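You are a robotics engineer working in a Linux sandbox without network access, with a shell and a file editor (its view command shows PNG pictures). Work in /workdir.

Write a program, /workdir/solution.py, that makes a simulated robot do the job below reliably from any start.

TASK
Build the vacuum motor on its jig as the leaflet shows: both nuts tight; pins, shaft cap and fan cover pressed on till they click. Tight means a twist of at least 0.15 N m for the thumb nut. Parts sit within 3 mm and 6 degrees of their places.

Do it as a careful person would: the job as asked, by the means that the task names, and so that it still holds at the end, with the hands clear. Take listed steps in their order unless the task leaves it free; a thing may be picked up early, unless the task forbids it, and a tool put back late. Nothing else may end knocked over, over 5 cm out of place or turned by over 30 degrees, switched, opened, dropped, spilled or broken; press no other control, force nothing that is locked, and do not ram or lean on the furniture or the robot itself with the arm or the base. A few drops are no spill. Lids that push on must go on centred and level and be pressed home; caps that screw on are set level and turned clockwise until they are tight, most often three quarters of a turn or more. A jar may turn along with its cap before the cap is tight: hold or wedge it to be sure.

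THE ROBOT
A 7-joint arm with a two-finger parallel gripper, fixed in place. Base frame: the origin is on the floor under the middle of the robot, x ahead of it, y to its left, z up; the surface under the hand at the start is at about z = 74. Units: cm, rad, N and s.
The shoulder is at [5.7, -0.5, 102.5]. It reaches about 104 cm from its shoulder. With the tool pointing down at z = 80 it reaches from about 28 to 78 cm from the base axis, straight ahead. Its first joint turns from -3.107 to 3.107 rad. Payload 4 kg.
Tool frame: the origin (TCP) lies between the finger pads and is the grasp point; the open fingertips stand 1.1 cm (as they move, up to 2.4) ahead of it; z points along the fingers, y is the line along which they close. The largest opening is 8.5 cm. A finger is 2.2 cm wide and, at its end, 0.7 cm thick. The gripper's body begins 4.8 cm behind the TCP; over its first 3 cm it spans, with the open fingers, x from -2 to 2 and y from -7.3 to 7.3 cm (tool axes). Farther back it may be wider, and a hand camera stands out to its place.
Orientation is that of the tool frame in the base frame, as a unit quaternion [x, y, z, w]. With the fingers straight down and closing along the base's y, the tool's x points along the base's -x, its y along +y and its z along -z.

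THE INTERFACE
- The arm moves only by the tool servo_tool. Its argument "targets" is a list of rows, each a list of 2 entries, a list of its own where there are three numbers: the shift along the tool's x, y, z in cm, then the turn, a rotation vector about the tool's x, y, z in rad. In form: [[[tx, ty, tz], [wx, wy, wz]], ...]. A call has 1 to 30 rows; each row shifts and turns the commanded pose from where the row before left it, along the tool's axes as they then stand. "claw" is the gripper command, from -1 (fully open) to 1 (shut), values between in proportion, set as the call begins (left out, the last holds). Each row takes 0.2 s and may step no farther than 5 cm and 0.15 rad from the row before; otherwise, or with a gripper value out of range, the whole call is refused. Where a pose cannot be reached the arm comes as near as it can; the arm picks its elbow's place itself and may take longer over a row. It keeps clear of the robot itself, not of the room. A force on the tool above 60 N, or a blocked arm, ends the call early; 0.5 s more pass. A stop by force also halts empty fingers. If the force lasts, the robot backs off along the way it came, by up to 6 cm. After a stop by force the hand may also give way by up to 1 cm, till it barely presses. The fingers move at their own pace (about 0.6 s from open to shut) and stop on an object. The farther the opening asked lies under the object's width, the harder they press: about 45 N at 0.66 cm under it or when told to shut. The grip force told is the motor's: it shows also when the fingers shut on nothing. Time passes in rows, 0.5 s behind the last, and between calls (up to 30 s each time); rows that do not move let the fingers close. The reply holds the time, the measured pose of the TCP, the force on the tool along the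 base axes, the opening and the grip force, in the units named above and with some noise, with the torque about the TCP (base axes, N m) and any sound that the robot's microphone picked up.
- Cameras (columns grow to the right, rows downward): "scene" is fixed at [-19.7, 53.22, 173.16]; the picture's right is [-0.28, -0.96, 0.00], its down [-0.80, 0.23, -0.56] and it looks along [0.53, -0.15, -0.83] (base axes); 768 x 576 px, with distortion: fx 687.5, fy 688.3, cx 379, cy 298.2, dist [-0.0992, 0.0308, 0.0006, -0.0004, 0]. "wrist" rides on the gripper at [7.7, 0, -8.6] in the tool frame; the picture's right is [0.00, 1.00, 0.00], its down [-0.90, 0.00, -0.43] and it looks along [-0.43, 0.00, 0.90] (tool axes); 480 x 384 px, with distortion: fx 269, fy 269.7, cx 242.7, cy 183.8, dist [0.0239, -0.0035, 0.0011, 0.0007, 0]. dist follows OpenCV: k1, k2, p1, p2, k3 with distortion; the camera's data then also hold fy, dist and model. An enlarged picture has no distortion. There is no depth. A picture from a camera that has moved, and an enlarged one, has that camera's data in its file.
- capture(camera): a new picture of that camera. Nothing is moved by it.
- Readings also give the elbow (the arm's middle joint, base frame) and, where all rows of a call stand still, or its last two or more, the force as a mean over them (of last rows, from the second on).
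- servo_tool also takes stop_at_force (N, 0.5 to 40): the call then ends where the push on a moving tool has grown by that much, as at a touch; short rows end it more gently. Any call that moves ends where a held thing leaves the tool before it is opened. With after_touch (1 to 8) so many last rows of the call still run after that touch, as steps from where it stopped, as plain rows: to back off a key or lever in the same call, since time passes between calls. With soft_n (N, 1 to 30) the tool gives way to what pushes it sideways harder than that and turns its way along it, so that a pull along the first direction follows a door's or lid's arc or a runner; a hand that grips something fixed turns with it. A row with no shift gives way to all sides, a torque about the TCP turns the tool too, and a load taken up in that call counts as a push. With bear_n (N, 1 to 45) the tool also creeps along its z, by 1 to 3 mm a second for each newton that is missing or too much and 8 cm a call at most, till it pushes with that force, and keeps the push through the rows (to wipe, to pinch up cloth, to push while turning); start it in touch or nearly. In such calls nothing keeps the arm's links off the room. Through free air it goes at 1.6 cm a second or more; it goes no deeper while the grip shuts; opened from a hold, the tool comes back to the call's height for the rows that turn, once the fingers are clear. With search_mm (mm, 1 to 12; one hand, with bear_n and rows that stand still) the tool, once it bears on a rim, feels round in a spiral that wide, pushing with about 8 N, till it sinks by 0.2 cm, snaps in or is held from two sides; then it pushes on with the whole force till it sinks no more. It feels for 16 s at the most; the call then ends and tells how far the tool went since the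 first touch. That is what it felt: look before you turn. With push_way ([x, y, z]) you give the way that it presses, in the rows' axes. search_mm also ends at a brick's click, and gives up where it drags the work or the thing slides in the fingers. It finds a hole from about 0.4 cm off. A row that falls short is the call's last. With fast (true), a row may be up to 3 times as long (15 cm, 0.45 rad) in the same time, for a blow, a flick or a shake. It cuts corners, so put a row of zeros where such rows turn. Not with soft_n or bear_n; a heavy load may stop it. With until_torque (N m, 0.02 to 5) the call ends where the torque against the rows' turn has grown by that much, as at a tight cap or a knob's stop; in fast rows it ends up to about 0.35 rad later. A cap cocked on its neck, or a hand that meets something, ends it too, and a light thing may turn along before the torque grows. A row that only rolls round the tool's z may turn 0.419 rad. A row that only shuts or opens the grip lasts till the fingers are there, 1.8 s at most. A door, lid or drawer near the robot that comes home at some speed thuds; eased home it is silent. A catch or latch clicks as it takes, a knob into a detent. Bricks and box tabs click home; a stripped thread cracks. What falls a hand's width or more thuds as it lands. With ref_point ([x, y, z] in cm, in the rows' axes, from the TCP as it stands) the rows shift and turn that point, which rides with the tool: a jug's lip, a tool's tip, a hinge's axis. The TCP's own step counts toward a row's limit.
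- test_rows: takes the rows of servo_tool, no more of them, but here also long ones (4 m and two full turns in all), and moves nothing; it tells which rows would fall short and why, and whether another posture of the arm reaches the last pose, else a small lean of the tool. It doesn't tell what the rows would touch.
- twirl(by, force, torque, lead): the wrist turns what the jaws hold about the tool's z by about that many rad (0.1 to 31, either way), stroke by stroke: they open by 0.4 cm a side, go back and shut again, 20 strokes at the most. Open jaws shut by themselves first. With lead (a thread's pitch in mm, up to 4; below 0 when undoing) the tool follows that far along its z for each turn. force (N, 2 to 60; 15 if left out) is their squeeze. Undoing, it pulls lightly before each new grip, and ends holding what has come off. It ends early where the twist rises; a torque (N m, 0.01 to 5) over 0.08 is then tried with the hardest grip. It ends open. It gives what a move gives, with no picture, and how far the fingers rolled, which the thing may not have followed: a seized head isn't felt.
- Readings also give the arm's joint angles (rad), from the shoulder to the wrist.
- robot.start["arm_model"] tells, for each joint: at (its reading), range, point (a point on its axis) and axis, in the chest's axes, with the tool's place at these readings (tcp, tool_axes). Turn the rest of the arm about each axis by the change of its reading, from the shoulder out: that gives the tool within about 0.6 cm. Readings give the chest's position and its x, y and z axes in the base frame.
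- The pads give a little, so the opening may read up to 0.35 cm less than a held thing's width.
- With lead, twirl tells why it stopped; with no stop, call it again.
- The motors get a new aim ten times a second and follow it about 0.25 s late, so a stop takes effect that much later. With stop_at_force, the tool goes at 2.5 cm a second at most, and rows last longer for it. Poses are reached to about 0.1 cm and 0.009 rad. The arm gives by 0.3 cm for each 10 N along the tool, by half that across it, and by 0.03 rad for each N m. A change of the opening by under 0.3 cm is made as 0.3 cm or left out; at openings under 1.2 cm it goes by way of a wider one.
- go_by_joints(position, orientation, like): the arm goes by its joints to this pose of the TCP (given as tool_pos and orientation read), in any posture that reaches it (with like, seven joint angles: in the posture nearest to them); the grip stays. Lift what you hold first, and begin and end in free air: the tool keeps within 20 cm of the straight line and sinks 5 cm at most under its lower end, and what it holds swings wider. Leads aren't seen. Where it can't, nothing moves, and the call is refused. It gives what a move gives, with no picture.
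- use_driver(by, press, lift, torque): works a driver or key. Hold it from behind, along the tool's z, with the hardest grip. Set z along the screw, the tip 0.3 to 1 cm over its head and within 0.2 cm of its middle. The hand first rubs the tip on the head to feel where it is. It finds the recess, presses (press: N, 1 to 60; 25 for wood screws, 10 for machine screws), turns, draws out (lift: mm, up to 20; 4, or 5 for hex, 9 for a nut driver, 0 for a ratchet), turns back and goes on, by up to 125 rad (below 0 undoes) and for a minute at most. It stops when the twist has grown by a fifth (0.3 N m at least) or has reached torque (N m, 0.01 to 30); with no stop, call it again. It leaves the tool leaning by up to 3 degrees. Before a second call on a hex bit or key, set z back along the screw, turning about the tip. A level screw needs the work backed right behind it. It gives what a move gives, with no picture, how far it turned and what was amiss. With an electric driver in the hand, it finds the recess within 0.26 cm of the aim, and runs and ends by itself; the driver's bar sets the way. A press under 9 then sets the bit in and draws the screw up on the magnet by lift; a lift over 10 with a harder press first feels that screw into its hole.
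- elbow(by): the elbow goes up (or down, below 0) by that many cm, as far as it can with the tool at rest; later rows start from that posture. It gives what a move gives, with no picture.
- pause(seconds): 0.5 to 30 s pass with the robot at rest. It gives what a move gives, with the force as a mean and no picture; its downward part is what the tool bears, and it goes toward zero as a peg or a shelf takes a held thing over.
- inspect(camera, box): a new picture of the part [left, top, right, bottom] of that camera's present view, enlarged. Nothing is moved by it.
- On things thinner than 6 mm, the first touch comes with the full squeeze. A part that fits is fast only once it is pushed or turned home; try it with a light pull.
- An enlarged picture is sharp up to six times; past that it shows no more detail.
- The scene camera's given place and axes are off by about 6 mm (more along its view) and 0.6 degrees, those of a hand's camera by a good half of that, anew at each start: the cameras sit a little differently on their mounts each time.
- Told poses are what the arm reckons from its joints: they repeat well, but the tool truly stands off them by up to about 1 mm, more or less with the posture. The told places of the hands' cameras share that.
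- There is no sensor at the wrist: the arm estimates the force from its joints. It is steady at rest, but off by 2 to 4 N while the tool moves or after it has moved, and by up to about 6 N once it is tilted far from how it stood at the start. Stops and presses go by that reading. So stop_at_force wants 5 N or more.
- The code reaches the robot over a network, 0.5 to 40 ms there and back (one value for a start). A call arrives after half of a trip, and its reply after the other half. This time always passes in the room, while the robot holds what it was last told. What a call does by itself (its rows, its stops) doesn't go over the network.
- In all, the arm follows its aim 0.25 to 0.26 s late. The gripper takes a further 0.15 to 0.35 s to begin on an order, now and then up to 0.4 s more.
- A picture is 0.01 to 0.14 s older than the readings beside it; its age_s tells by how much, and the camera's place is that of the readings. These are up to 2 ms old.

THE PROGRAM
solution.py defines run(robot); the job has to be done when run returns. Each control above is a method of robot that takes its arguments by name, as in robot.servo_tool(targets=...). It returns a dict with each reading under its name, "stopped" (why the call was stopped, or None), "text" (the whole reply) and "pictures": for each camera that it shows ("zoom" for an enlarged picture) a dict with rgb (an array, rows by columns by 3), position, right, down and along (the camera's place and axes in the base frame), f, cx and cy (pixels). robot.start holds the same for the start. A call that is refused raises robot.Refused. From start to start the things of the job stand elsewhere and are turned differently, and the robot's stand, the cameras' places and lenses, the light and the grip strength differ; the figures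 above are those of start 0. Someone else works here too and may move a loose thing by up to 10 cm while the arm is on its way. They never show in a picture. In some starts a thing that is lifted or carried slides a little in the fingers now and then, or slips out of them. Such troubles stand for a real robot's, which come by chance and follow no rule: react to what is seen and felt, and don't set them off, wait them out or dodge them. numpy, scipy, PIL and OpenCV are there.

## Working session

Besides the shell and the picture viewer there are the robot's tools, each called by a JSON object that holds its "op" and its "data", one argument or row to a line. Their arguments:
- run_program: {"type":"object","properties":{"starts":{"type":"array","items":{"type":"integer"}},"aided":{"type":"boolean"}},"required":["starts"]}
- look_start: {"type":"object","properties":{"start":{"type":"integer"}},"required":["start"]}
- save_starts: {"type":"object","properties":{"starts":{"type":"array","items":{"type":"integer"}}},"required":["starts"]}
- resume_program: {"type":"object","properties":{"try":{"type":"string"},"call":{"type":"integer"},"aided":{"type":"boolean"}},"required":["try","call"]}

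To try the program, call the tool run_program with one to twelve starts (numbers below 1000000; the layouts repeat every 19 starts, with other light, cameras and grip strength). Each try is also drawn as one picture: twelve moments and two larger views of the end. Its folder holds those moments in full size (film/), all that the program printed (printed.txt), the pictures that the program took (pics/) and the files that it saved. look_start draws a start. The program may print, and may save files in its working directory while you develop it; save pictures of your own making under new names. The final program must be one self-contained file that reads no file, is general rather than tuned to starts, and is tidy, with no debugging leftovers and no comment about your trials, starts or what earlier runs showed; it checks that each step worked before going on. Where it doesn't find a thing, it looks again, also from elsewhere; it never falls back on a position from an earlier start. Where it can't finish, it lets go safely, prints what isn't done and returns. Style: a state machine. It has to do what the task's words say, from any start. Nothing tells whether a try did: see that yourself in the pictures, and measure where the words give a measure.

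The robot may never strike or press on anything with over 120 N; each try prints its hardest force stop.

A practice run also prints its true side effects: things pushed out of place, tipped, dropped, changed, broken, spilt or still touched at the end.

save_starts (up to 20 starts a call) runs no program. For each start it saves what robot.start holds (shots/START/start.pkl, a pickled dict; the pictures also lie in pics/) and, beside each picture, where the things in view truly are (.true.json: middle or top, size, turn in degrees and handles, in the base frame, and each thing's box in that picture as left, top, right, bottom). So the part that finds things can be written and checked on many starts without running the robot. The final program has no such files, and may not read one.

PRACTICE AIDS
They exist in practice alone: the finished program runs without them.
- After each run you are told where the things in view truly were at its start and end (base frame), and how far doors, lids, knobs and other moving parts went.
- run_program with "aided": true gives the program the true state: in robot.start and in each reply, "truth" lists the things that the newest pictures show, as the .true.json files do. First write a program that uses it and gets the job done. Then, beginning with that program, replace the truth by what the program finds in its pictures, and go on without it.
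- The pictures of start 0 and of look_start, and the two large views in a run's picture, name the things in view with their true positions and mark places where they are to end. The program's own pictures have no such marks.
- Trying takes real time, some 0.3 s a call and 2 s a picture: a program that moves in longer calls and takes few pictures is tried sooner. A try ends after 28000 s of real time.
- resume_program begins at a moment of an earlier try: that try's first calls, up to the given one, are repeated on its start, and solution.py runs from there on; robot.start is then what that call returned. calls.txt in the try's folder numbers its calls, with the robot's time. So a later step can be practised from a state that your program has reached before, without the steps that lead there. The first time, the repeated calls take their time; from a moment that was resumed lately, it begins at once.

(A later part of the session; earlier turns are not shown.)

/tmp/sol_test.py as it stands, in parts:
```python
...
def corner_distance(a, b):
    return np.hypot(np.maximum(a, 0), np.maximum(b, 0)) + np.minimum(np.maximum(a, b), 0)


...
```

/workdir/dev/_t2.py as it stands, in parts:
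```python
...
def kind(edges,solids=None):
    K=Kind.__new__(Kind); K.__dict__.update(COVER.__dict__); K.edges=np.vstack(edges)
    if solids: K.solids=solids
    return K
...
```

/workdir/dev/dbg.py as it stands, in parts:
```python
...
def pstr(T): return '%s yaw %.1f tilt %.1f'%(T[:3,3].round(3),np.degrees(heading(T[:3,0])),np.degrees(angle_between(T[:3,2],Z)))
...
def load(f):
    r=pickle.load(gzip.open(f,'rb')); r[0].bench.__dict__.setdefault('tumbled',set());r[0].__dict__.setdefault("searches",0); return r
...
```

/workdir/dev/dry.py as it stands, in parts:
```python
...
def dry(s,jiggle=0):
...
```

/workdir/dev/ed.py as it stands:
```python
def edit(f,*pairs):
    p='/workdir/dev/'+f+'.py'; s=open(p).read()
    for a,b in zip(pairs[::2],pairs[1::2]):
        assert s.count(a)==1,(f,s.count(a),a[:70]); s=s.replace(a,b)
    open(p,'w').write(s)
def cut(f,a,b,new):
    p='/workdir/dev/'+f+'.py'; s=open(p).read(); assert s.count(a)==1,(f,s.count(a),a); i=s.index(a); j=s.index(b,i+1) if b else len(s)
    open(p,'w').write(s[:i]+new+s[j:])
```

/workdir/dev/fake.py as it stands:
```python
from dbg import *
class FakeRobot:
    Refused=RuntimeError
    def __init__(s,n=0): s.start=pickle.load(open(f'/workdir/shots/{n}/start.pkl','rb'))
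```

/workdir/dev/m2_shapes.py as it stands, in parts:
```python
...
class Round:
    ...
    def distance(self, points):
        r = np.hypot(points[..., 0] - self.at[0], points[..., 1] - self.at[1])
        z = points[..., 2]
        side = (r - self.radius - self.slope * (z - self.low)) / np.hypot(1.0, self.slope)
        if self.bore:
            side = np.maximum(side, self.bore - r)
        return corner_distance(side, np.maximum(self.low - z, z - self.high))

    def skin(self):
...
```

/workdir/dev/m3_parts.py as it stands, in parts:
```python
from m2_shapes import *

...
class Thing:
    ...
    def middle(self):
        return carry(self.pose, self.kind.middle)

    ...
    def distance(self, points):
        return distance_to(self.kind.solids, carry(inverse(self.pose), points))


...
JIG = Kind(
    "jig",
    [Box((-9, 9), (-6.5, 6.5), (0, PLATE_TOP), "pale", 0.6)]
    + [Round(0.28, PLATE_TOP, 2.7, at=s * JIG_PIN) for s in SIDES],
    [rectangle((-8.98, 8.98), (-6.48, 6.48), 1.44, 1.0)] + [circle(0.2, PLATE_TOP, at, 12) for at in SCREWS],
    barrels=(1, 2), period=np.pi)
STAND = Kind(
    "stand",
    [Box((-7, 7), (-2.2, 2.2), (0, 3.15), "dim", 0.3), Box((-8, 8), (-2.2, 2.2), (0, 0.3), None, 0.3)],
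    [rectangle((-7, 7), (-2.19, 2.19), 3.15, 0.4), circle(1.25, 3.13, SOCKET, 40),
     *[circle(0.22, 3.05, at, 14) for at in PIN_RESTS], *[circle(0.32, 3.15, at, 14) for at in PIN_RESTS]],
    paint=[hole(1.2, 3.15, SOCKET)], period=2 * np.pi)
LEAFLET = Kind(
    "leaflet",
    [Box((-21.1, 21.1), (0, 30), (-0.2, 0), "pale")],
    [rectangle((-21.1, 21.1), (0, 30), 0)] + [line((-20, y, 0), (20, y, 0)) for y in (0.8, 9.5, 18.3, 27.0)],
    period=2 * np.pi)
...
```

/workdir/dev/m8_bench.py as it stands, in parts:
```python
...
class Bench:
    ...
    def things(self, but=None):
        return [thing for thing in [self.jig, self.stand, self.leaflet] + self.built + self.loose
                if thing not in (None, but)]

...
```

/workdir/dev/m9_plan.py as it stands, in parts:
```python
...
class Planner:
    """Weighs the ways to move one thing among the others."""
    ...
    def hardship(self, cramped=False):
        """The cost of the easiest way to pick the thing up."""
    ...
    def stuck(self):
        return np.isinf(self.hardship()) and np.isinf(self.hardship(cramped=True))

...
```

```bash
cd /workdir/dev
time ./py dry.py 3 2>&1 | tail -5; cat use.sh; ./use.sh; cat ../solution.py
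```

```text
3 cpu 100 bad [] missing [] way ['inlet seal', 'bearing', 'lock pin'] | lock pin->mat c8.3 g0.96 w1.2/2.2 t15/15 cpu55 | bearing->mat c1.9 g0.30 w2.5/3.5 t0/0 cpu1 | inlet seal->mat c4.3 g0.38 w0.9/1.9 t30/30 cpu1 | bearing->work c2.5 g0.39 w2.5/3.5 t45/45 cpu14 | rotor: there is no way to move the rotor | rotor: there is no way to move the rotor | rotor: there is no way to move the rotor | SEARCH rotor | Not done: rotor, first brush holder, second brush holder, first lock pin, second lock pin, fan bracket, upper bearing, first thumb nut, second thumb nut, spacer, impeller, collar, shaft cap, fan cover, inlet seal
#!/bin/bash
# use.sh "args to dbg.start"
cat > /workdir/solution.py <<EOT
import sys; sys.path.insert(0,'/workdir/dev')
import dbg
def run(robot): dbg.start(robot${1:+,$1})
EOT
import sys; sys.path.insert(0,'/workdir/dev')
import dbg
def run(robot): dbg.start(robot)
real	1m41.686s
user	1m40.440s
sys	0m0.153s
```

```bash
cd /workdir/dev; cat dry.py; ls benches; cat fake.py | head -60
```

```text
"""kinematic dry run of the state machine on the old surveyed benches"""
from fake import *
import m9_plan, cProfile, pstats
class DryArm(Arm):
    def go(s,T):
        if s.held: s.held.pose=T@inverse(s.pose)@s.held.pose
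        s.pose=s.aim=T; s.joints=joints_for(T); s.clicks+=1
        if slack(s.joints)<-.02: s.bad.append(round(slack(s.joints),2))
    def run(s,path,rest=1,**k): s.go(path[-1]); s.rows+=len(path)
    def swing(s,goal,j): s.go(goal[-1]); s.swings+=1
    def open_to(s,o): s.held=None; s.opening=o if o else getattr(s,'w',0)
    def picture(s,*a,**k): return type('P',(),{'eye':s.pose@s.mount})
    def bear(s,*a,**k): pass
    def creep(s,way,pace=0): s.go(pose(way*.3)@s.pose); return {'stopped':None}
MA.fit=MA.coloured_fit=lambda thing,*a,**k:(thing.pose,.9)
MA.traced=lambda t,*a:t.kind
tk=Worker.take
def take(w,t,g): w.arm.w=g.grip.width; tk(w,t,g)
Worker.take=take; Worker.screw=lambda w,g:(setattr(w.arm,'held',None),True)[1]
def ex(w,thing,goal,target,base):
    o=w.bench.outlooks(thing); w.bench.travel(min(o,key=lambda l:l[0])[2]); return np.eye(4),goal
Worker.examine=ex
def dry(s,jiggle=0):
    R=FakeRobot(s); job=Job(R); arm=job.arm; arm.__class__=DryArm; arm.rows=arm.swings=0; arm.bad=[]
    b=pickle.load(open(f'/workdir/dev/benches/{s}.pkl','rb')); b.arm=arm; job.bench=job.worker.bench=b
    for a,v in (('merits',{}),('tumbled',set()),('ghosts',[]),('shunned',[]),('built',[])): setattr(b,a,v)
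    b.floor=74.0; b.jig.pose[2,3]=74.0; b.stand.pose[2,3]=74.0
    for t in b.loose:
        low=t.skin[:,2].min(); z=min((74.0,75.5,75.0),key=lambda z:abs(z-low)); t.pose=shift(z=z-low)@t.pose
    t0=time.process_time(); out=[]
    job.in_the_way=[p for p in b.loose if job.hinders(p)]; job.surveyed=True
    out.append('missing %s way %s'%([k.name for k in b.missing],[p.kind.name for p in job.in_the_way]))
    MJ.print=lambda x:(None if x.endswith('done') else out.append(x))
    pl=Job.plan
    def plan():
        t=time.process_time(); r=pl(job); m=job.move
        if r==job.grasp and (m.cost>1.8 and m.target.step or not m.target.step and m.thing.kind not in(CAP,PIN,ROTOR) or m.grasp.cost>1.0 or time.process_time()-t>25):
            T=m.thing.pose@m.grasp.tool; G=m.goal@m.grasp.tool
            out.append('%s->%s c%.1f g%.2f w%.1f/%.1f t%.0f/%.0f cpu%.0f'%(m.thing.kind.name,'work' if m.target.step else 'socket' if m.target.entry else 'mat',m.cost,m.grasp.cost,m.grasp.grip.width,m.grasp.opening,*[np.degrees(np.arccos(-A[2,2].clip(-1,1))) for A in (T,G)],time.process_time()-t))
        return r
    job.plan=plan
    job.search=lambda:out.append('SEARCH '+job.todo[0].name)
    job.run(job.choose)
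    print(s,'cpu %.0f'%(time.process_time()-t0),'bad',arm.bad,' | '.join(out),flush=True)
if __name__=='__main__':
    if sys.argv[1]=='p':
        cProfile.run('dry(%s)'%sys.argv[2],'/tmp/prof'); pstats.Stats('/tmp/prof').sort_stats('cumtime').print_stats(32)
    else:
        for s in map(int,sys.argv[1:]): dry(s)
0.pkl
1.pkl
10.pkl
11.pkl
12.pkl
13.pkl
14.pkl
15.pkl
16.pkl
17.pkl
18.pkl
2.pkl
3.pkl
4.pkl
5.pkl
6.pkl
7.pkl
8.pkl
9.pkl
from dbg import *
class FakeRobot:
    Refused=RuntimeError
    def __init__(s,n=0): s.start=pickle.load(open(f'/workdir/shots/{n}/start.pkl','rb'))
```

```bash
cd /workdir/dev; cat > _t.py <<'EOF'
from dry import *
st=[]
ob=Job.blocker
def blocker(job,target):
    b=job.bench; part=job.part
    print('blocker',part.kind.name,pstr(part.pose),part.middle.round(1),'todo',job.todo[0].name,'goals',len(target.goals),'entry',target.entry,'step',target.step and target.step.name)
    print(' jig',pstr(b.jig.pose),'stand',pstr(b.stand.pose))
    print([(t.kind.name,t.middle.round(1).tolist(),round(float(t.distance(part.skin).min()),2)) for t in b.things(but=part) if t.distance(part.skin).min()<6])
    pl=Planner(b,part,b.things(but=part)); print('stuck',pl.stuck(),pl.hardship(),pl.hardship(True))
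    job.arm.robot=job.robot=None
    pickle.dump((b.things(),part,b.floor,b.table),open('/tmp/dry3.pkl','wb'))
    raise SystemExit
Job.blocker=blocker
dry(3)
EOF
time ./py _t.py 2>&1 | tail
```

```text
  File "/workdir/dev/_t.py", line 14, in <module>
    dry(3)
    ~~~^^^
  File "/workdir/dev/dry.py", line 43, in dry
    job.run(job.choose)
    ~~~~~~~^^^^^^^^^^^^
  File "/workdir/dev/mb_job.py", line 63, in run
    except (Trouble, self.robot.Refused, ArithmeticError, LookupError, ValueError, cv2.error) as trouble:
                     ^^^^^^^^^^^^^^^^^^
AttributeError: 'NoneType' object has no attribute 'Refused'
real	1m15.514s
user	1m15.512s
sys	0m0.101s
```

```bash
cd /workdir/dev; cat > _t2.py <<'EOF'
from dbg import *
things,part,floor,table=pickle.load(open('/tmp/dry3.pkl','rb'))
print(part.kind.name,pstr(part.pose),part.middle.round(1))
print([(t.kind.name,t.middle.round(1).tolist(),round(float(t.distance(part.skin).min()),2)) for t in things if t is not part and t.distance(part.skin).min()<8])
print([(t.kind.name,pstr(t.pose)) for t in things if t.kind in(JIG,STAND,LEAFLET)])
import glob,json
j=json.load(open(glob.glob('../shots/3/pics/*scene*.true.json')[0]))
print(j if not isinstance(j,list) else [(a.get('name'),a.get('middle')) for a in j if 'rotor' in a.get('name','')])
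EOF
./py _t2.py | cut -c1-1500
```

```text
rotor [70.769 42.269 75.98 ] yaw 134.0 tilt 90.0 [75.5 37.2 76. ]
[('jig', [60.2, 35.2, 75.3], 3.83), ('end frame', [60.2, 35.2, 81.3], 6.72), ('fan cover', [101.5, 22.3, 76.7], 1.55), ('lock pin', [79.5, 27.3, 74.6], 3.85)]
[('jig', '[60.17  35.211 74.   ] yaw 135.2 tilt 0.0'), ('stand', '[74.194 19.142 74.   ] yaw -44.7 tilt 0.0'), ('leaflet', '[68.5  58.25 74.  ] yaw -43.5 tilt 60.0')]
{'time_s': 0.0, 'things': [{'name': 'end frame', 'centre': [41.1, 36.7, 79.8], 'size': [11.4, 9.2, 11.7], 'yaw': 160.0, 'tilt': 0, 'foot_top_z': [74.0, 85.7], 'box': [258, 223, 327, 307]}, {'name': 'wound stator', 'centre': [30.8, 46.4, 76.3], 'size': [5.9, 8.4, 4.6], 'yaw': -60.0, 'tilt': 0, 'foot_top_z': [74.0, 78.6], 'box': [232, 201, 281, 241]}, {'name': 'wound rotor', 'centre': [75.8, 37.0, 76.0], 'size': [3.9, 3.9, 13.9], 'yaw': 43.0, 'tilt': 90, 'foot_top_z': [74.0, 77.9], 'box': [463, 284, 512, 347]}, {'name': 'fan bracket', 'centre': [38.5, 61.1, 75.5], 'size': [12.6, 12.6, 3.0], 'yaw': 77.0, 'tilt': 0, 'foot_top_z': [74.0, 77.0], 'box': [288, 155, 354, 201]}, {'name': 'shaft spacer', 'centre': [66.1, 20.6, 74.5], 'size': [1.6, 1.6, 1.0], 'yaw': 78.0, 'tilt': 0, 'foot_top_z': [74.0, 75.0], 'box': [401, 383, 412, 395]}, {'name': 'fan impeller', 'centre': [54.4, 49.4, 75.0], 'size': [10.8, 10.8, 2.1], 'yaw': 136.0, 'tilt': 0, 'foot_top_z': [74.0, 76.1], 'box': [353, 217, 412, 265]}, {'name': 'flanged collar', 'centre': [68.4, 5.0, 74.5], 'size': [2.3, 2.3, 0.9], 'yaw': -15.0, 'tilt': 0, 'foot_top_z': [74.0, 74.9], 'box': [388, 478, 404, 496]}, {'name': 'inlet seal', 'centre': [68.6, 41.4, 74.5], 'size': [5.7, 5.7, 1.0], 'yaw': 4.0, 'tilt': 0, 'foot_top_z': [74.0, 75.0], 'box': [432, 275, 466, 305]}, {'name': 'motor bearing', 'centre': [59.1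, 23.6, 74.4], 'size': [2.5, 2.5, 0.8], 'yaw': -151.0, 'tilt': 0, 'foot_top_z': [74.0, 74.8], 'box': [361, 356, 377, 372]}, {'name'
```

```bash
cd /workdir/dev; cat > _e.py <<'EOF'
from ed import *
edit("m2_shapes", '''        side = (r - self.radius - self.slope * (z - self.low)) / np.hypot(1.0, self.slope)
        if self.bore:
            side = np.maximum(side, self.bore - r)
        return corner_distance(side, np.maximum(self.low - z, z - self.high))
''','''        side = r - self.radius - max(self.slope * (self.high - self.low), 0.0)
        if self.bore:
            side = np.maximum(side, self.bore - r)
        distance = corner_distance(side, np.maximum(self.low - z, z - self.high))
        if self.slope:
            return np.maximum(distance, (r - self.radius - self.slope * (z - self.low)) / np.hypot(1.0, self.slope))
        return distance
''')
EOF
./py _e.py; (./py dry.py 3 5 8 > /tmp/dryA.txt 2>&1 &  ./py dry.py 13 17 1 > /tmp/dryB.txt 2>&1; wait); cat /tmp/dryA.txt /tmp/dryB.txt | cut -c1-700
```

```text
3 cpu 132 bad [] missing [] way ['inlet seal', 'bearing', 'lock pin'] | lock pin->mat c8.2 g0.96 w1.2/2.2 t15/15 cpu50 | bearing->mat c1.5 g0.30 w2.5/3.5 t0/0 cpu1 | inlet seal->mat c4.0 g0.38 w0.9/1.9 t30/30 cpu1 | bearing->work c2.5 g0.39 w2.5/3.5 t45/45 cpu15 | fan cover->mat c4.3 g0.28 w4.3/5.3 t60/60 cpu1 | The motor is built.
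5 cpu 67 bad [] missing ['rotor', 'brush holder', 'bearing', 'collar'] way ['thumb nut', 'lock pin'] | lock pin->mat c6.8 g0.11 w1.2/2.2 t0/0 cpu41 | thumb nut->mat c2.5 g0.00 w2.1/3.1 t15/15 cpu1 | bearing->work c2.5 g0.39 w2.5/3.5 t45/45 cpu12 | stator->mat c6.2 g3.40 w5.8/6.8 t14/14 cpu4 | SEARCH rotor | Not done: rotor, first brush holder, second brush holder, first lock pin, second lock pin, fan bracket, upper bearing, first thumb nut, second thumb nut, spacer, impeller, collar, shaft cap, fan cover, inlet seal
8 cpu 7 bad [] missing ['end frame', 'lock pin', 'lock pin'] way ['collar'] | collar->mat c2.5 g0.56 w1.5/2.5 t15/15 cpu2 | SEARCH end frame | Not done: end frame, lower bearing, stator, rotor, first brush holder, second brush holder, first lock pin, second lock pin, fan bracket, upper bearing, first thumb nut, second thumb nut, spacer, impeller, collar, shaft cap, fan cover, inlet seal
13 cpu 222 bad [] missing [] way ['collar', 'lock pin'] | lock pin->mat c7.0 g0.11 w1.2/2.2 t0/0 cpu67 | collar->mat c2.5 g0.51 w1.5/2.5 t0/0 cpu2 | bearing->work c2.5 g0.39 w2.5/3.5 t45/45 cpu15 | lock pin->socket c3.1 g0.57 w1.2/2.2 t30/60 cpu64 | The motor is built.
17 cpu 111 bad [] missing ['spacer', 'collar'] way [] | bearing->work c2.7 g0.39 w2.5/3.5 t45/45 cpu14 | brush holder->mat c3.3 g0.75 w5.8/6.8 t15/15 cpu7 | lock pin->mat c7.3 g0.61 w2.6/3.6 t0/0 cpu53 | SEARCH spacer | Not done: spacer, impeller, collar, shaft cap, fan cover, inlet seal
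1 cpu 28 bad [] missing ['rotor', 'bearing'] way ['brush holder'] | brush holder->mat c2.0 g0.59 w5.8/6.8 t0/0 cpu3 | bearing->work c2.4 g0.39 w2.5/3.5 t45/45 cpu15 | SEARCH rotor | Not done: rotor, first brush holder, second brush holder, first lock pin, second lock pin, fan bracket, upper bearing, first thumb nut, second thumb nut, spacer, impeller, collar, shaft cap, fan cover, inlet seal
```

{"op": "run_program", "data": {
  "starts": [100,95,98,105,97,99]
}}

```text
start 100: the program ran to its end; ended at 2096 s after 958 calls; force stops 0; side effects: none; picture: runs/046_start100/film.png
truly, at the start (base frame, cm): end frame middle [40.3, 43.3, 79.8], turned -19.0 degrees; wound stator middle [44.9, 68.6, 76.3], turned -134.0 degrees; wound rotor middle [40.6, -5.2, 76.0], turned -63.0 degrees; fan bracket middle [70.9, 73.8, 75.5], turned 169.0 degrees; shaft spacer middle [67.9, 27.9, 74.5], turned -65.0 degrees; fan impeller middle [61.2, 54.5, 75.0], turned 4.0 degrees; flanged collar middle [41.0, 2.2, 74.5], turned 62.0 degrees; inlet seal middle [66.6, 21.3, 74.5], turned 177.0 degrees; motor bearing middle [71.6, -4.4, 74.4], turned 69.0 degrees; brush holder middle [34.2, 25.7, 74.7], turned 48.0 degrees; motor bearing middle [35.6, 11.9, 74.4], turned 85.0 degrees; brush holder middle [67.0, 37.6, 74.7], turned 55.0 degrees; shaft cap middle [60.9, 11.8, 74.7], turned 145.0 degrees; fan cover middle [55.0, -15.4, 76.7], turned 93.0 degrees; lock pin middle [53.4, 35.7, 76.0], turned 57.0 degrees; lock pin middle [37.6, 32.0, 74.6], turned -56.0 degrees
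truly, at the end (base frame, cm): end frame middle [52.5, 32.0, 81.2], turned 89.0 degrees; wound stator middle [52.5, 31.9, 82.1], turned 89.0 degrees; fan bracket middle [52.5, 31.9, 85.1], turned -91.0 degrees; fan impeller middle [52.5, 31.9, 88.8], turned -12.0 degrees; flanged collar middle [52.5, 31.9, 88.4], turned 77.0 degrees; inlet seal middle [52.5, 31.9, 90.3], turned -171.0 degrees; brush holder middle [52.5, 36.2, 78.5], turned 90.0 degrees; shaft cap middle [52.5, 31.9, 89.9], turned -59.0 degrees; fan cover middle [52.5, 31.9, 88.2], turned 140.0 degrees; lock pin middle [52.5, 36.7, 79.4], turned -152.0 degrees; leaflet middle [85.4, 34.2, 87.3], turned -101.0 degrees

start 95: the program ran to its end; ended at 1907 s after 835 calls; force stops 0; side effects: none; picture: runs/046_start95/film.png
truly, at the start (base frame, cm): end frame middle [25.2, 42.9, 79.8], turned -14.0 degrees; wound stator middle [13.8, 56.0, 76.3], turned -139.0 degrees; wound rotor middle [55.9, 0.4, 76.0], turned -8.0 degrees; fan bracket middle [23.1, 70.0, 75.5], turned -80.0 degrees; shaft spacer middle [35.6, 48.5, 74.5], turned -54.0 degrees; fan impeller middle [40.8, 56.9, 75.0], turned -44.0 degrees; flanged collar middle [48.6, 22.7, 74.5], turned -15.0 degrees; inlet seal middle [54.6, 43.1, 74.5], turned 122.0 degrees; motor bearing middle [35.4, 21.6, 74.4], turned 52.0 degrees; brush holder middle [29.1, 31.4, 74.7], turned 56.0 degrees; motor bearing middle [67.5, -3.2, 74.4], turned 170.0 degrees; brush holder middle [48.9, 46.7, 74.7], turned -140.0 degrees; shaft cap middle [62.3, 38.0, 74.7], turned 169.0 degrees; fan cover middle [80.7, 10.7, 76.7], turned -14.0 degrees; lock pin middle [67.4, 5.3, 74.6], turned -107.0 degrees; lock pin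 middle [54.7, 48.3, 74.6], turned 79.0 degrees
truly, at the end (base frame, cm): end frame middle [46.3, 35.0, 81.2], turned -45.0 degrees; wound stator middle [46.4, 35.0, 82.1], turned 135.0 degrees; fan bracket middle [46.3, 35.0, 85.1], turned -45.0 degrees; fan impeller middle [46.3, 35.0, 88.8], turned -60.0 degrees; flanged collar middle [46.3, 35.0, 88.4], turned 75.0 degrees; inlet seal middle [46.3, 35.0, 90.3], turned 92.0 degrees; motor bearing middle [46.3, 35.0, 76.8], turned 47.0 degrees; brush holder middle [43.3, 38.0, 78.5], turned 136.0 degrees; shaft cap middle [46.3, 34.9, 89.9], turned 135.0 degrees; fan cover middle [46.3, 35.0, 88.2], turned 16.0 degrees; lock pin middle [43.0, 38.3, 79.4], turned -15.0 degrees; leaflet middle [71.6, 53.0, 87.3], turned -51.0 degrees

start 98: the program ran to its end; ended at 1889 s after 870 calls; force stops 0; side effects: none; picture: runs/046_start98/film.png
truly, at the start (base frame, cm): end frame middle [41.1, 36.7, 79.8], turned 160.0 degrees; wound stator middle [30.7, 46.4, 76.3], turned -60.0 degrees; wound rotor middle [75.8, 37.0, 76.0], turned 43.0 degrees; fan bracket middle [38.5, 61.1, 75.5], turned 77.0 degrees; shaft spacer middle [66.1, 20.6, 74.5], turned 78.0 degrees; fan impeller middle [54.4, 49.4, 75.0], turned 136.0 degrees; flanged collar middle [68.4, 5.0, 74.5], turned -15.0 degrees; inlet seal middle [68.6, 41.4, 74.5], turned 4.0 degrees; motor bearing middle [59.1, 23.6, 74.4], turned -151.0 degrees; brush holder middle [47.4, 25.9, 74.7], turned -58.0 degrees; motor bearing middle [86.3, 20.1, 74.4], turned 60.0 degrees; brush holder middle [54.9, 19.5, 74.7], turned -50.0 degrees; shaft cap middle [72.3, 8.4, 74.7], turned -54.0 degrees; fan cover middle [101.8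, 21.9, 76.7], turned 7.0 degrees; lock pin middle [59.2, 38.1, 76.0], turned -162.0 degrees; lock pin middle [79.8, 27.0, 74.6], turned 43.0 degrees
truly, at the end (base frame, cm): end frame middle [60.5, 35.0, 81.2], turned 135.0 degrees; wound stator middle [60.5, 35.0, 82.1], turned -45.0 degrees; fan bracket middle [60.4, 35.0, 85.1], turned 135.0 degrees; fan impeller middle [60.5, 35.0, 88.7], turned 121.0 degrees; inlet seal middle [60.5, 35.0, 90.3], turned 15.0 degrees; brush holder middle [57.5, 38.0, 78.5], turned 136.0 degrees; brush holder middle [63.5, 32.0, 78.5], turned -44.0 degrees; shaft cap middle [60.5, 35.0, 89.9], turned -74.0 degrees; fan cover middle [60.4, 35.0, 88.2], turned -54.0 degrees; lock pin middle [63.8, 31.7, 79.4], turned 61.0 degrees; lock pin middle [57.1, 38.3, 79.4], turned -167.0 degrees; leaflet middle [75.5, 64.7, 87.3], turned -44.0 degrees

start 105: the program ran to its end; ended at 2005 s after 873 calls; force stops 0; side effects: none; picture: runs/046_start105/film.png
truly, at the start (base frame, cm): end frame middle [57.3, 39.7, 79.8], turned 94.0 degrees; wound stator middle [60.1, 59.0, 76.3], turned 24.0 degrees; wound rotor middle [51.4, -20.6, 76.0], turned 23.0 degrees; fan bracket middle [78.1, 51.6, 75.5], turned -76.0 degrees; shaft spacer middle [47.6, 24.6, 74.5], turned -169.0 degrees; fan impeller middle [74.9, 34.6, 75.0], turned -49.0 degrees; flanged collar middle [72.6, -1.9, 74.5], turned -142.0 degrees; inlet seal middle [81.8, -6.6, 74.5], turned 12.0 degrees; motor bearing middle [70.2, -13.7, 74.4], turned 158.0 degrees; brush holder middle [75.5, 6.1, 74.7], turned -10.0 degrees; motor bearing middle [52.2, 25.6, 74.4], turned -162.0 degrees; brush holder middle [55.8, -1.4, 74.7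], turned -59.0 degrees; shaft cap middle [59.1, 24.1, 74.7], turned -65.0 degrees; fan cover middle [72.9, -27.3, 76.7], turned 137.0 degrees; lock pin middle [68.7, 18.4, 76.0], turned -124.0 degrees; lock pin middle [83.0, 24.0, 74.6], turned -152.0 degrees
truly, at the end (base frame, cm): end frame middle [67.5, 17.0, 81.2], turned 91.0 degrees; wound stator middle [67.5, 17.0, 82.1], turned -89.0 degrees; wound rotor middle [67.6, 17.0, 82.9], turned 123.0 degrees; fan bracket middle [67.5, 17.0, 85.1], turned -89.0 degrees; fan impeller middle [67.6, 17.0, 88.7], turned -64.0 degrees; flanged collar middle [67.5, 17.0, 88.3], turned -102.0 degrees; inlet seal middle [67.5, 17.0, 90.3], turned 30.0 degrees; brush holder middle [67.4, 21.2, 78.5], turned 91.0 degrees; motor bearing middle [67.6, 17.0, 76.8], turned -40.0 degrees; brush holder middle [67.6, 12.8, 78.5], turned -89.0 degrees; shaft cap middle [67.6, 17.0, 89.9], turned 134.0 degrees; fan cover middle [67.5, 17.0, 88.2], turned 166.0 degrees; lock pin middle [67.6, 12.3, 79.4], turned -24.0 degrees; leaflet middle [97.3, 15.1, 87.3], turned -88.0 degrees

start 97: the program ran to its end; ended at 2215 s after 955 calls; force stops 0; side effects: none; picture: runs/046_start97/film.png
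truly, at the start (base frame, cm): end frame middle [38.2, 25.4, 79.8], turned 121.0 degrees; wound stator middle [23.1, 38.2, 76.3], turned 134.0 degrees; wound rotor middle [73.0, -10.8, 76.0], turned 175.0 degrees; fan bracket middle [44.0, 57.2, 75.5], turned -154.0 degrees; shaft spacer middle [61.6, -3.8, 74.5], turned 125.0 degrees; fan impeller middle [49.8, 38.0, 75.0], turned -168.0 degrees; flanged collar middle [69.7, 1.3, 74.5], turned 13.0 degrees; inlet seal middle [74.2, 21.6, 74.5], turned -61.0 degrees; motor bearing middle [48.0, 16.0, 74.4], turned 5.0 degrees; brush holder middle [54.5, 6.9, 74.7], turned -153.0 degrees; motor bearing middle [79.4, 12.5, 74.4], turned -53.0 degrees; brush holder middle [66.3, 27.3, 74.7], turned 140.0 degrees; shaft cap middle [59.7, 11.6, 74.7], turned 128.0 degrees; fan cover middle [93.3, 7.1, 76.7], turned 93.0 degrees; lock pin middle [58.8, -6.6, 74.6], turned 169.0 degrees; lock pin middle [68.9, 5.5, 74.6], turned -55.0 degrees
truly, at the end (base frame, cm): end frame middle [56.9, 24.4, 81.2], turned -45.0 degrees; wound stator middle [57.0, 24.4, 82.1], turned 135.0 degrees; fan bracket middle [56.9, 24.4, 85.1], turned 135.0 degrees; fan impeller middle [57.0, 24.4, 88.7], turned 177.0 degrees; flanged collar middle [56.9, 24.4, 88.3], turned 16.0 degrees; inlet seal middle [56.9, 24.4, 90.3], turned -59.0 degrees; motor bearing middle [56.9, 24.4, 76.8], turned 7.0 degrees; brush holder middle [60.0, 21.4, 78.5], turned -45.0 degrees; brush holder middle [53.9, 27.3, 78.5], turned 136.0 degrees; shaft cap middle [56.9, 24.4, 89.9], turned -65.0 degrees; fan cover middle [56.9, 24.4, 88.2], turned 123.0 degrees; lock pin middle [53.6, 27.7, 79.4], turned 59.0 degrees; leaflet middle [77.5, 42.4, 87.3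], turned -47.0 degrees

start 99: the program ran to its end; ended at 1882 s after 840 calls; force stops 0; side effects: none; picture: runs/046_start99/film.png
truly, at the start (base frame, cm): end frame middle [38.2, 24.1, 79.8], turned 42.0 degrees; wound stator middle [27.8, 36.6, 76.3], turned -23.0 degrees; wound rotor middle [82.3, -6.7, 76.0], turned -74.0 degrees; fan bracket middle [37.6, 55.9, 75.5], turned -96.0 degrees; shaft spacer middle [48.0, 12.3, 74.5], turned -172.0 degrees; fan impeller middle [49.7, 41.7, 75.0], turned -11.0 degrees; flanged collar middle [81.1, 8.8, 74.5], turned 94.0 degrees; inlet seal middle [66.4, 31.6, 74.5], turned 65.0 degrees; motor bearing middle [52.2, 15.3, 74.4], turned -6.0 degrees; brush holder middle [48.0, 19.9, 74.7], turned 45.0 degrees; motor bearing middle [71.3, 0.0, 74.4], turned -139.0 degrees; brush holder middle [68.9, 18.9, 74.7], turned -22.0 degrees; shaft cap middle [63.6, 2.6, 74.7], turned -165.0 degrees; fan cover middle [97.6, 19.8, 76.7], turned 71.0 degrees; lock pin middle [65.8, -1.3, 74.6], turned -62.0 degrees; lock pin middle [54.2, 40.0, 75.6], turned -12.0 degrees
truly, at the end (base frame, cm): end frame middle [56.9, 24.4, 81.2], turned -45.0 degrees; wound stator middle [57.0, 24.4, 82.1], turned -45.0 degrees; fan bracket middle [56.9, 24.4, 85.1], turned -45.0 degrees; fan impeller middle [56.9, 24.4, 88.8], turned -27.0 degrees; inlet seal middle [56.9, 24.4, 90.3], turned 35.0 degrees; brush holder middle [54.0, 27.4, 78.5], turned 135.0 degrees; brush holder middle [59.9, 21.4, 78.5], turned -45.0 degrees; shaft cap middle [56.9, 24.4, 89.9], turned -62.0 degrees; fan cover middle [56.9, 24.4, 88.2], turned 162.0 degrees; lock pin middle [53.6, 27.7, 79.4], turned -164.0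 degrees; lock pin middle [60.2, 21.1, 79.4], turned 178.0 degrees; leaflet middle [75.9, 47.7, 87.3], turned -45.0 degrees
```

```bash
cd /workdir; python dev/sm.py 046 2>&1 | cut -c1-260 | head -90
```

```text
== 046_start100 done 18 t 2095.7
missing [] way ['thumb nut', 'lock pin'] 
#63 lock pin -> mat cost 6.92 w 1.17 tilts 0 0 [53.4 35.6 76. ] [62.8 -0.1 74.5] cpu 61.3
#80 thumb nut -> mat cost 2.27 w 2.14 tilts 15 15 [60.1 32.6 74.8] [67.5 6. 74. ] cpu 1.2
#175 stator -> mat cost 6.15 w 5.80 tilts 14 14 [44.9 68.5 76.3] [42. 54. 74.] cpu 4.8
#214 rotor -> mat cost 5.29 w 0.80 tilts 15 15 [40.5 -5.3 75.9] [ 77.3 -12.2 75.9] cpu 20.6
#223 rotor: the rotor left the fingers
HUNT f0229_072 rotor 2.0 borne 0.50 [46.366 -2.371 76.095] yaw -43.5 tilt 91.1 cpu 6
#228 rotor -> mat cost 5.32 w 0.80 tilts 15 15 [40.2 -5.5 76. ] [ 77.3 -12.2 75.9] cpu 25.4
#325 brush holder -> mat cost 2.50 w 2.00 tilts 15 15 [67. 37.5 74.7] [40.8 51.4 74. ] cpu 8.0
#509 fan bracket -> mat cost 5.98 w 3.54 tilts 60 60 [71. 73.7 75.5] [43.5 57. 74. ] cpu 37.7
#534 fan bracket: the fan bracket doesn't show under the fingers
#539 search fan bracket] fan bracket 
HUNT f0548_244 fan bracket 2.0 borne 0.87 [40.086 62.772 74.044] yaw 75.1 tilt 0.2 cpu 5
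#622 first thumb nut: the thumb nut left the fingers
HUNT f0628_285 thumb nut 2.0 borne 0.85 [56.422 7.879 74.115] yaw 51.8 tilt 2.6 cpu 5
#661 first thumb nut: the thumb nut isn't home
#867 fan cover: the fan cover left the fingers
HUNT f0873_388 fan cover 2.0 borne 0.93 [ 54.961 -15.303 73.962] yaw -0.0 tilt 0.5 cpu 4
#957 The motor is built.
== 046_start105 done 18 t 2005.0
missing [] way ['shaft cap', 'lock pin'] 
#51 lock pin -> mat cost 7.46 w 1.17 tilts 0 0 [68.6 18.4 76. ] [ 62.2 -18.4 74.5] cpu 72.7
#81 end frame: the shaft cap left the fingers
#83 search end frame] shaft cap 
#136+ go_by_ }
#137 servo 1 t 313.7 [43.85, 17.63, 106.57] F [0.7, -0.1, -0.2] o 1.29 q {'out of reach, approached as far as the arm can': 'row 1 (row 1: joint 6 at its end (1 is at the shoulder); short by 0.7 cm and 0.052 rad)'}
#161 stator -> mat cost 6.21 w 5.80 tilts 21 21 [60. 59. 76.3] [57. 39. 73.9] cpu 5.1
#176 stator: the place isn't free
HUNT f0187_049 stator 2.0 borne 0.73 [57.249 43.164 73.997] yaw 147.0 tilt 1.3 cpu 5
#314 lock pin -> mat cost 7.39 w 1.17 tilts 30 30 [83. 24. 74.5] [55.1 33.8 74.5] cpu 75.1
#472 fan bracket -> mat cost 4.45 w 3.54 tilts 45 45 [78. 51.6 75.5] [58.5 42. 73.9] cpu 43.0
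#573 first thumb nut: the thumb nut left the fingers
#582 first thumb nut: the thumb nut isn't home
HUNT f0725_327 shaft cap 2.0 borne 0.76 [ 60.283 -27.758 74.718] yaw 31.6 tilt 93.6 cpu 4
#871 The motor is built.
== 046_start95 done 18 t 1907.5
missing [] way [] 
#202 brush holder -> mat cost 2.87 w 1.40 tilts 0 0 [48.8 46.7 74.6] [25.2 49.9 73.9] cpu 8.7
#247 second brush holder: the brush holder doesn't show under the fingers
#253 search second brush holder] brush holder 
HUNT f0261_102 brush holder 2.0 borne 0.86 [26.47 37.633 73.948] yaw 60.3 tilt 2.4 cpu 15
#285 lock pin -> mat cost 6.40 w 1.17 tilts 15 15 [54.7 48.2 74.5] [25.7 56.8 74.5] cpu 71.7
#834 The motor is built.
== 046_start97 done 18 t 2215.0
missing [] way ['lock pin'] 
#57 lock pin -> mat cost 7.99 w 2.60 tilts 0 0 [68.9 5.4 74.6] [25.8 50.1 74.6] cpu 77.5
#65 end frame: the fingers did not get the lock pin
#67 lock pin -> mat cost 10.62 w 2.60 tilts 0 0 [69.3 4.8 74.6] [32.3 47.6 74.6] cpu 76.9
#75 end frame: the fingers did not get the lock pin
#79 collar -> mat cost 2.46 w 1.48 tilts 0 0 [69.7 1.2 74.4] [37.5 42. 74. ] cpu 2.1
#99 lock pin -> mat cost 11.31 w 2.60 tilts 0 0 [69.8 4.3 74.6] [28.8 48.6 74.6] cpu 73.2
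#183+ go_by_ }
#268 brush holder -> mat cost 2.84 w 5.80 tilts 0 0 [66.3 27.3 74.7] [20.8 54.5 74. ] cpu 8.4
#278 first brush holder: the brush holder left the fingers
#280 search first brush holder] brush holder 
HUNT f0287_104 brush holder 2.0 borne 0.89 [61.818 33.009 73.925] yaw 132.7 tilt 0.7 cpu 19
#298 first brush holder: the brush holder left the fingers
HUNT f0307_110 brush holder 2.0 borne 0.45 [60.634 31.764 75.818] yaw -47.7 tilt 93.5 cpu 13
#306 first brush holder: there is no way to move the brush holder
#313 first brush holder: the brush holder doesn't show under the fingers
#319 search first brush holder] brush holder 
HUNT f0328_116 brush holder 2.0 borne 0.88 [52.498 13.006 73.904] yaw -148.4 tilt 0.2 cpu 11
#358 search second brush holder] brush holder 
HUNT f0399_132 brush holder 2.0 borne 0.42 [58.909 33.526 75.407] yaw 130.8 tilt 84.8 cpu 15
#398 brush holder -> mat cost 7.44 w 1.40 tilts 33 33 [58.7 34.5 74.7] [21.4 54.3 74. ] cpu 8.4
#410 second brush holder: the fingers did not get the brush holder
#412 brush holder -> mat cost 7.76 w 1.40 tilts 21 21 [58.8 34.7 74.7] [20.8 54.5 74. ] cpu 8.8
#953 The motor is built.
== 046_start98 done 18 t 1889.0
missing [] way ['inlet seal', 'bearing', 'lock pin'] 
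#48 lock pin -> mat cost 8.66 w 2.60 tilts 30 30 [59.2 38. 76.1] [23.7 54.4 74.6] cpu 61.4
#58+ go_by_j }
#68 bearing -> mat cost 1.50 w 2.47 tilts 0 0 [59.1 23.6 74.4] [63. 10.5 74. ] cpu 1.0
#85 inlet seal -> mat cost 4.02 w 0.92 tilts 30 30 [68.5 41.4 74.5] [24. 63. 74.] cpu 1.7
#210 search rotor] rotor 
HUNT f0219_069 rotor 2.0 borne 0.43 [72.15 43.067 76.03 ] yaw 99.0 tilt 90.5 cpu 6
#218 rotor -> mat cost 5.75 w 3.96 tilts 15 15 [76.8 38. 76. ] [42.2 38.4 76. ] cpu 7.7
#769 fan cover -> mat cost 4.09 w 4.34 tilts 60 60 [101.8 21.9 76.7] [36. 48. 74.] cpu 1.3
#868 The motor is built.
== 046_start99 done 18 t 1882.2
missing [] way ['brush holder'] 
#56 brush holder -> mat cost 2.07 w 1.40 tilts 0 0 [47.9 19.8 74.7] [22.6 51.5 73.9] cpu 4.3
#105 lower bearing: the fingers did not get the bearing
#109 search lower bearing] bearing 
HUNT f0120_025 bearing 2.0 borne 0.82 [44.254 19.284 74.087] yaw -32.4 tilt 0.2 cpu 4
#739 fan cover -> mat cost 2.99 w 4.34 tilts 45 45 [97.6 19.6 76.6] [39. 43.5 73.9] cpu 1.6
#839 The motor is built.
```

```bash
cd /workdir; show(){ awk -v a="$2" -v b="$3" '/^#[0-9]+/{n=substr($1,2)+0} n>=a && n<=b' runs/046_start$1/log.txt | grep -v "^STATE\|examine\|TEXT" | cut -c1-200 | head -${4:-60}; }; show 105 566 600 70
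```

```text
#566 servo 9  t 1129.9 [64.06, 17.03, 92.72] F [-0.3, -0.3, -0.5] o 2.15 q   
FIT f0567_258 look_in_hand thumb nut step [-0.    -0.001 -0.    -0.    -0.001  0.   ] borne 0.73 [64.033 17.012 89.177] yaw 14.7 tilt 0.2
FIT f0567_259 look_in_hand thumb nut step [ 0.002 -0.001 -0.004 -0.    -0.002  0.   ] borne 0.73 [64.034 17.012 89.18 ] yaw 14.7 tilt 0.2
FIT f0568_260 sight work step [ 0.052 -0.009  0.003  0.    -0.    -0.001] borne 0.55 [0.028 0.087 0.003] yaw -0.1 tilt 0.0
#569 servo 3 {'stop_at_force': 15} t 1131.5 [64.07, 17.01, 91.68] F [0.2, -0.7, 0.0] o 2.15 q   
#570 servo 3 {'stop_at_force': 15} t 1132.6 [64.11, 17.01, 91.12] F [0.0, -0.6, -0.3] o 2.11 q   
#571 servo 7 {'stop_at_force': 10} t 1134.7 [64.0, 17.01, 90.01] F [0.5, -1.1, 1.3] o 2.11 q [0.4, 0.8, 0.3, 1.1, -0.2, 1.3, 0.1] stopped in row 7: the force on the tool changed by as much as was aske
#572 servo 5 {'bear_n': 12, 'push_way': [0.01, -0.0, 1.0]} t 1136.2 [64.0, 17.01, 90.01] F [-2.9, -2.0, 11.4] o 2.11 q   
#573 servo 2 {'bear_n': 12, 'push_way': [0.0, 0.0, 1.0], 'search_mm': 3} t 1144.1 [63.46, 16.52, 90.23] F [-0.7, 0.0, 0.6] o 0.0 q [0.4, 0.8, 0.3, 1.1, -0.2, 1.2, 0.1] stopped in row 2: the held thing
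SAY first thumb nut: the thumb nut left the fingers
#574 servo 1 {'claw': 1.0} t 1144.8 [63.47, 16.51, 90.23] F [-0.5, -0.2, 0.1] o 0.0 q   
#575 servo 2  t 1145.8 [63.4, 16.54, 94.26] F [1.1, -0.3, -0.2] o 0.0 q   
#576 servo 17  t 1150.0 [53.43, 20.87, 91.36] F [1.7, 1.2, -0.5] o 0.0 q   
#578 servo 3  t 1151.5 [53.44, 20.85, 97.35] F [1.9, 1.3, -0.6] o 0.0 q   
#579 go_by 0 {'like': [0.97, 0.74, 0.79, 2.01, -0.42, 0.5, -0.02]} t 1156.1 [49.73, 7.69, 81.9] F [1.7, 0.1, 0.6] o 0.0 q [1.0, 0.7, 0.9, 2.0, -0.3, 0.5, -0.1]  
#580 go_by 0 {'like': [0.34, 0.63, 0.42, 2.0, -0.86, 0.73, 1.09]} t 1160.1 [47.9, 10.19, 80.99] F [1.3, 0.0, -1.8] o 0.0 q [0.3, 0.6, 0.4, 2.0, -0.8, 0.7, 1.1]  
#581 go_by 0 {'like': [-0.37, 0.51, 0.0, 1.98, -1.36, 0.99, 2.36]} t 1164.5 [57.42, 7.41, 97.31] F [0.5, 0.9, -1.2] o 0.0 q [-0.4, 0.5, -0.0, 2.0, -1.3, 1.0, 2.4]  
#582 servo 3  t 1165.6 [57.47, 7.45, 91.37] F [1.8, 1.9, -0.4] o 0.0 q   
FIT f0583_261 sight work step [-0.076 -0.022 -0.033  0.    -0.     0.   ] borne 0.57 [-0.072 -0.04  -0.033] yaw 0.0 tilt 0.0
SAY first thumb nut: the thumb nut isn't home
#584 servo 2  t 1167.2 [57.47, 7.42, 95.38] F [0.2, 1.2, -0.7] o 0.0 q   
#585 servo 12  t 1171.2 [58.75, 15.35, 97.24] F [0.0, 0.5, -0.1] o 0.0 q   
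FIT f0586_265 recognise thumb nut step [ 0.056 -0.009 -0.001  0.     0.     0.   ] borne 0.83 [63.957 16.959 86.231] yaw 14.8 tilt 0.6
PLAN thumb nut -> first thumb nut cost 0.44 w 2.14 tilts 1 0 [63.9 17.  87.1] [63.9 17.  85.7] cpu 0.2
#587 servo 1 {'claw': 0.26} t 1172.8 [58.76, 15.36, 97.26] F [0.0, 0.5, -0.1] o 3.2 q   
#588 go_by 0 {'like': [0.29, 0.78, 0.0, 1.04, 0.0, 1.31, -0.03]} t 1176.0 [63.97, 16.89, 93.77] F [0.2, -0.1, 0.1] o 3.2 q [0.3, 0.8, 0.0, 1.0, -0.0, 1.3, -0.0]  
FIT f0589_266 take thumb nut step [ 0.015  0.028  0.001  0.     0.    -0.001] borne 0.78 [63.971 16.987 86.232] yaw 14.7 tilt 0.6
#590 servo 2 {'stop_at_force': 15} t 1177.8 [63.92, 16.96, 91.2] F [1.2, 0.6, 0.8] o 3.2 q   
#591 servo 4 {'stop_at_force': 12} t 1179.1 [63.93, 16.97, 89.73] F [0.5, 0.6, 1.6] o 3.2 q   
#592 servo 1 {'claw': 1.0} t 1180.3 [63.93, 16.97, 89.75] F [0.4, 0.5, 2.0] o 2.15 q   
FIT f0593_267 trace thumb nut step [ 0.028 -0.067 -0.    -0.     0.     0.003] borne 0.64 [63.989 16.96  86.232] yaw 14.9 tilt 0.6
FIT f0593_268 trace thumb nut step [ 0.007  0.063  0.    -0.    -0.     0.001] borne 0.65 [63.982 16.966 86.228] yaw 14.7 tilt 0.6
FIT f0593_269 trace thumb nut step [ 0.007  0.064  0.    -0.001 -0.     0.001] borne 0.64 [63.982 16.964 86.228] yaw 14.7 tilt 0.6
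#594 servo 2 {'stop_at_force': 10} t 1181.3 [63.95, 16.97, 89.74] F [-0.7, 0.0, 6.4] o 2.15 q   
INSERTED h 0.48 aside 0.07 tilt 0.002
#595 servo 1 {'claw': 0.29} t 1182.9 [63.95, 16.97, 89.74] F [0.6, 0.3, 1.8] o 3.04 q   
#596 servo 4 {'stop_at_force': 12} t 1184.2 [63.89, 16.95, 90.26] F [0.4, -0.5, -0.5] o 3.04 q   
#597 servo 4 {'stop_at_force': 12} t 1185.5 [63.89, 17.07, 89.28] F [1.0, -0.7, 1.3] o 3.04 q   
#598 twirl 0 {'by': 31.0, 'lead': 0.8, 'torque': 0.25} t 1247.3 [63.97, 16.97, 89.08] F [0.3, -0.8, 0.7] o 3.23 q   {'fingers rolled': 15.708, 'strokes': 6}
#599 servo 2 {'stop_at_force': 12} t 1248.2 [63.89, 17.05, 89.42] F [0.3, -0.5, -0.1] o 3.23 q   
#600 twirl 0 {'by': 31.0, 'lead': 0.8, 'torque': 0.25} t 1318.6 [63.99, 16.94, 89.33] F [0.8, -0.3, 0.6] o 3.23 q   {'fingers rolled': 15.708, 'strokes': 6}
```

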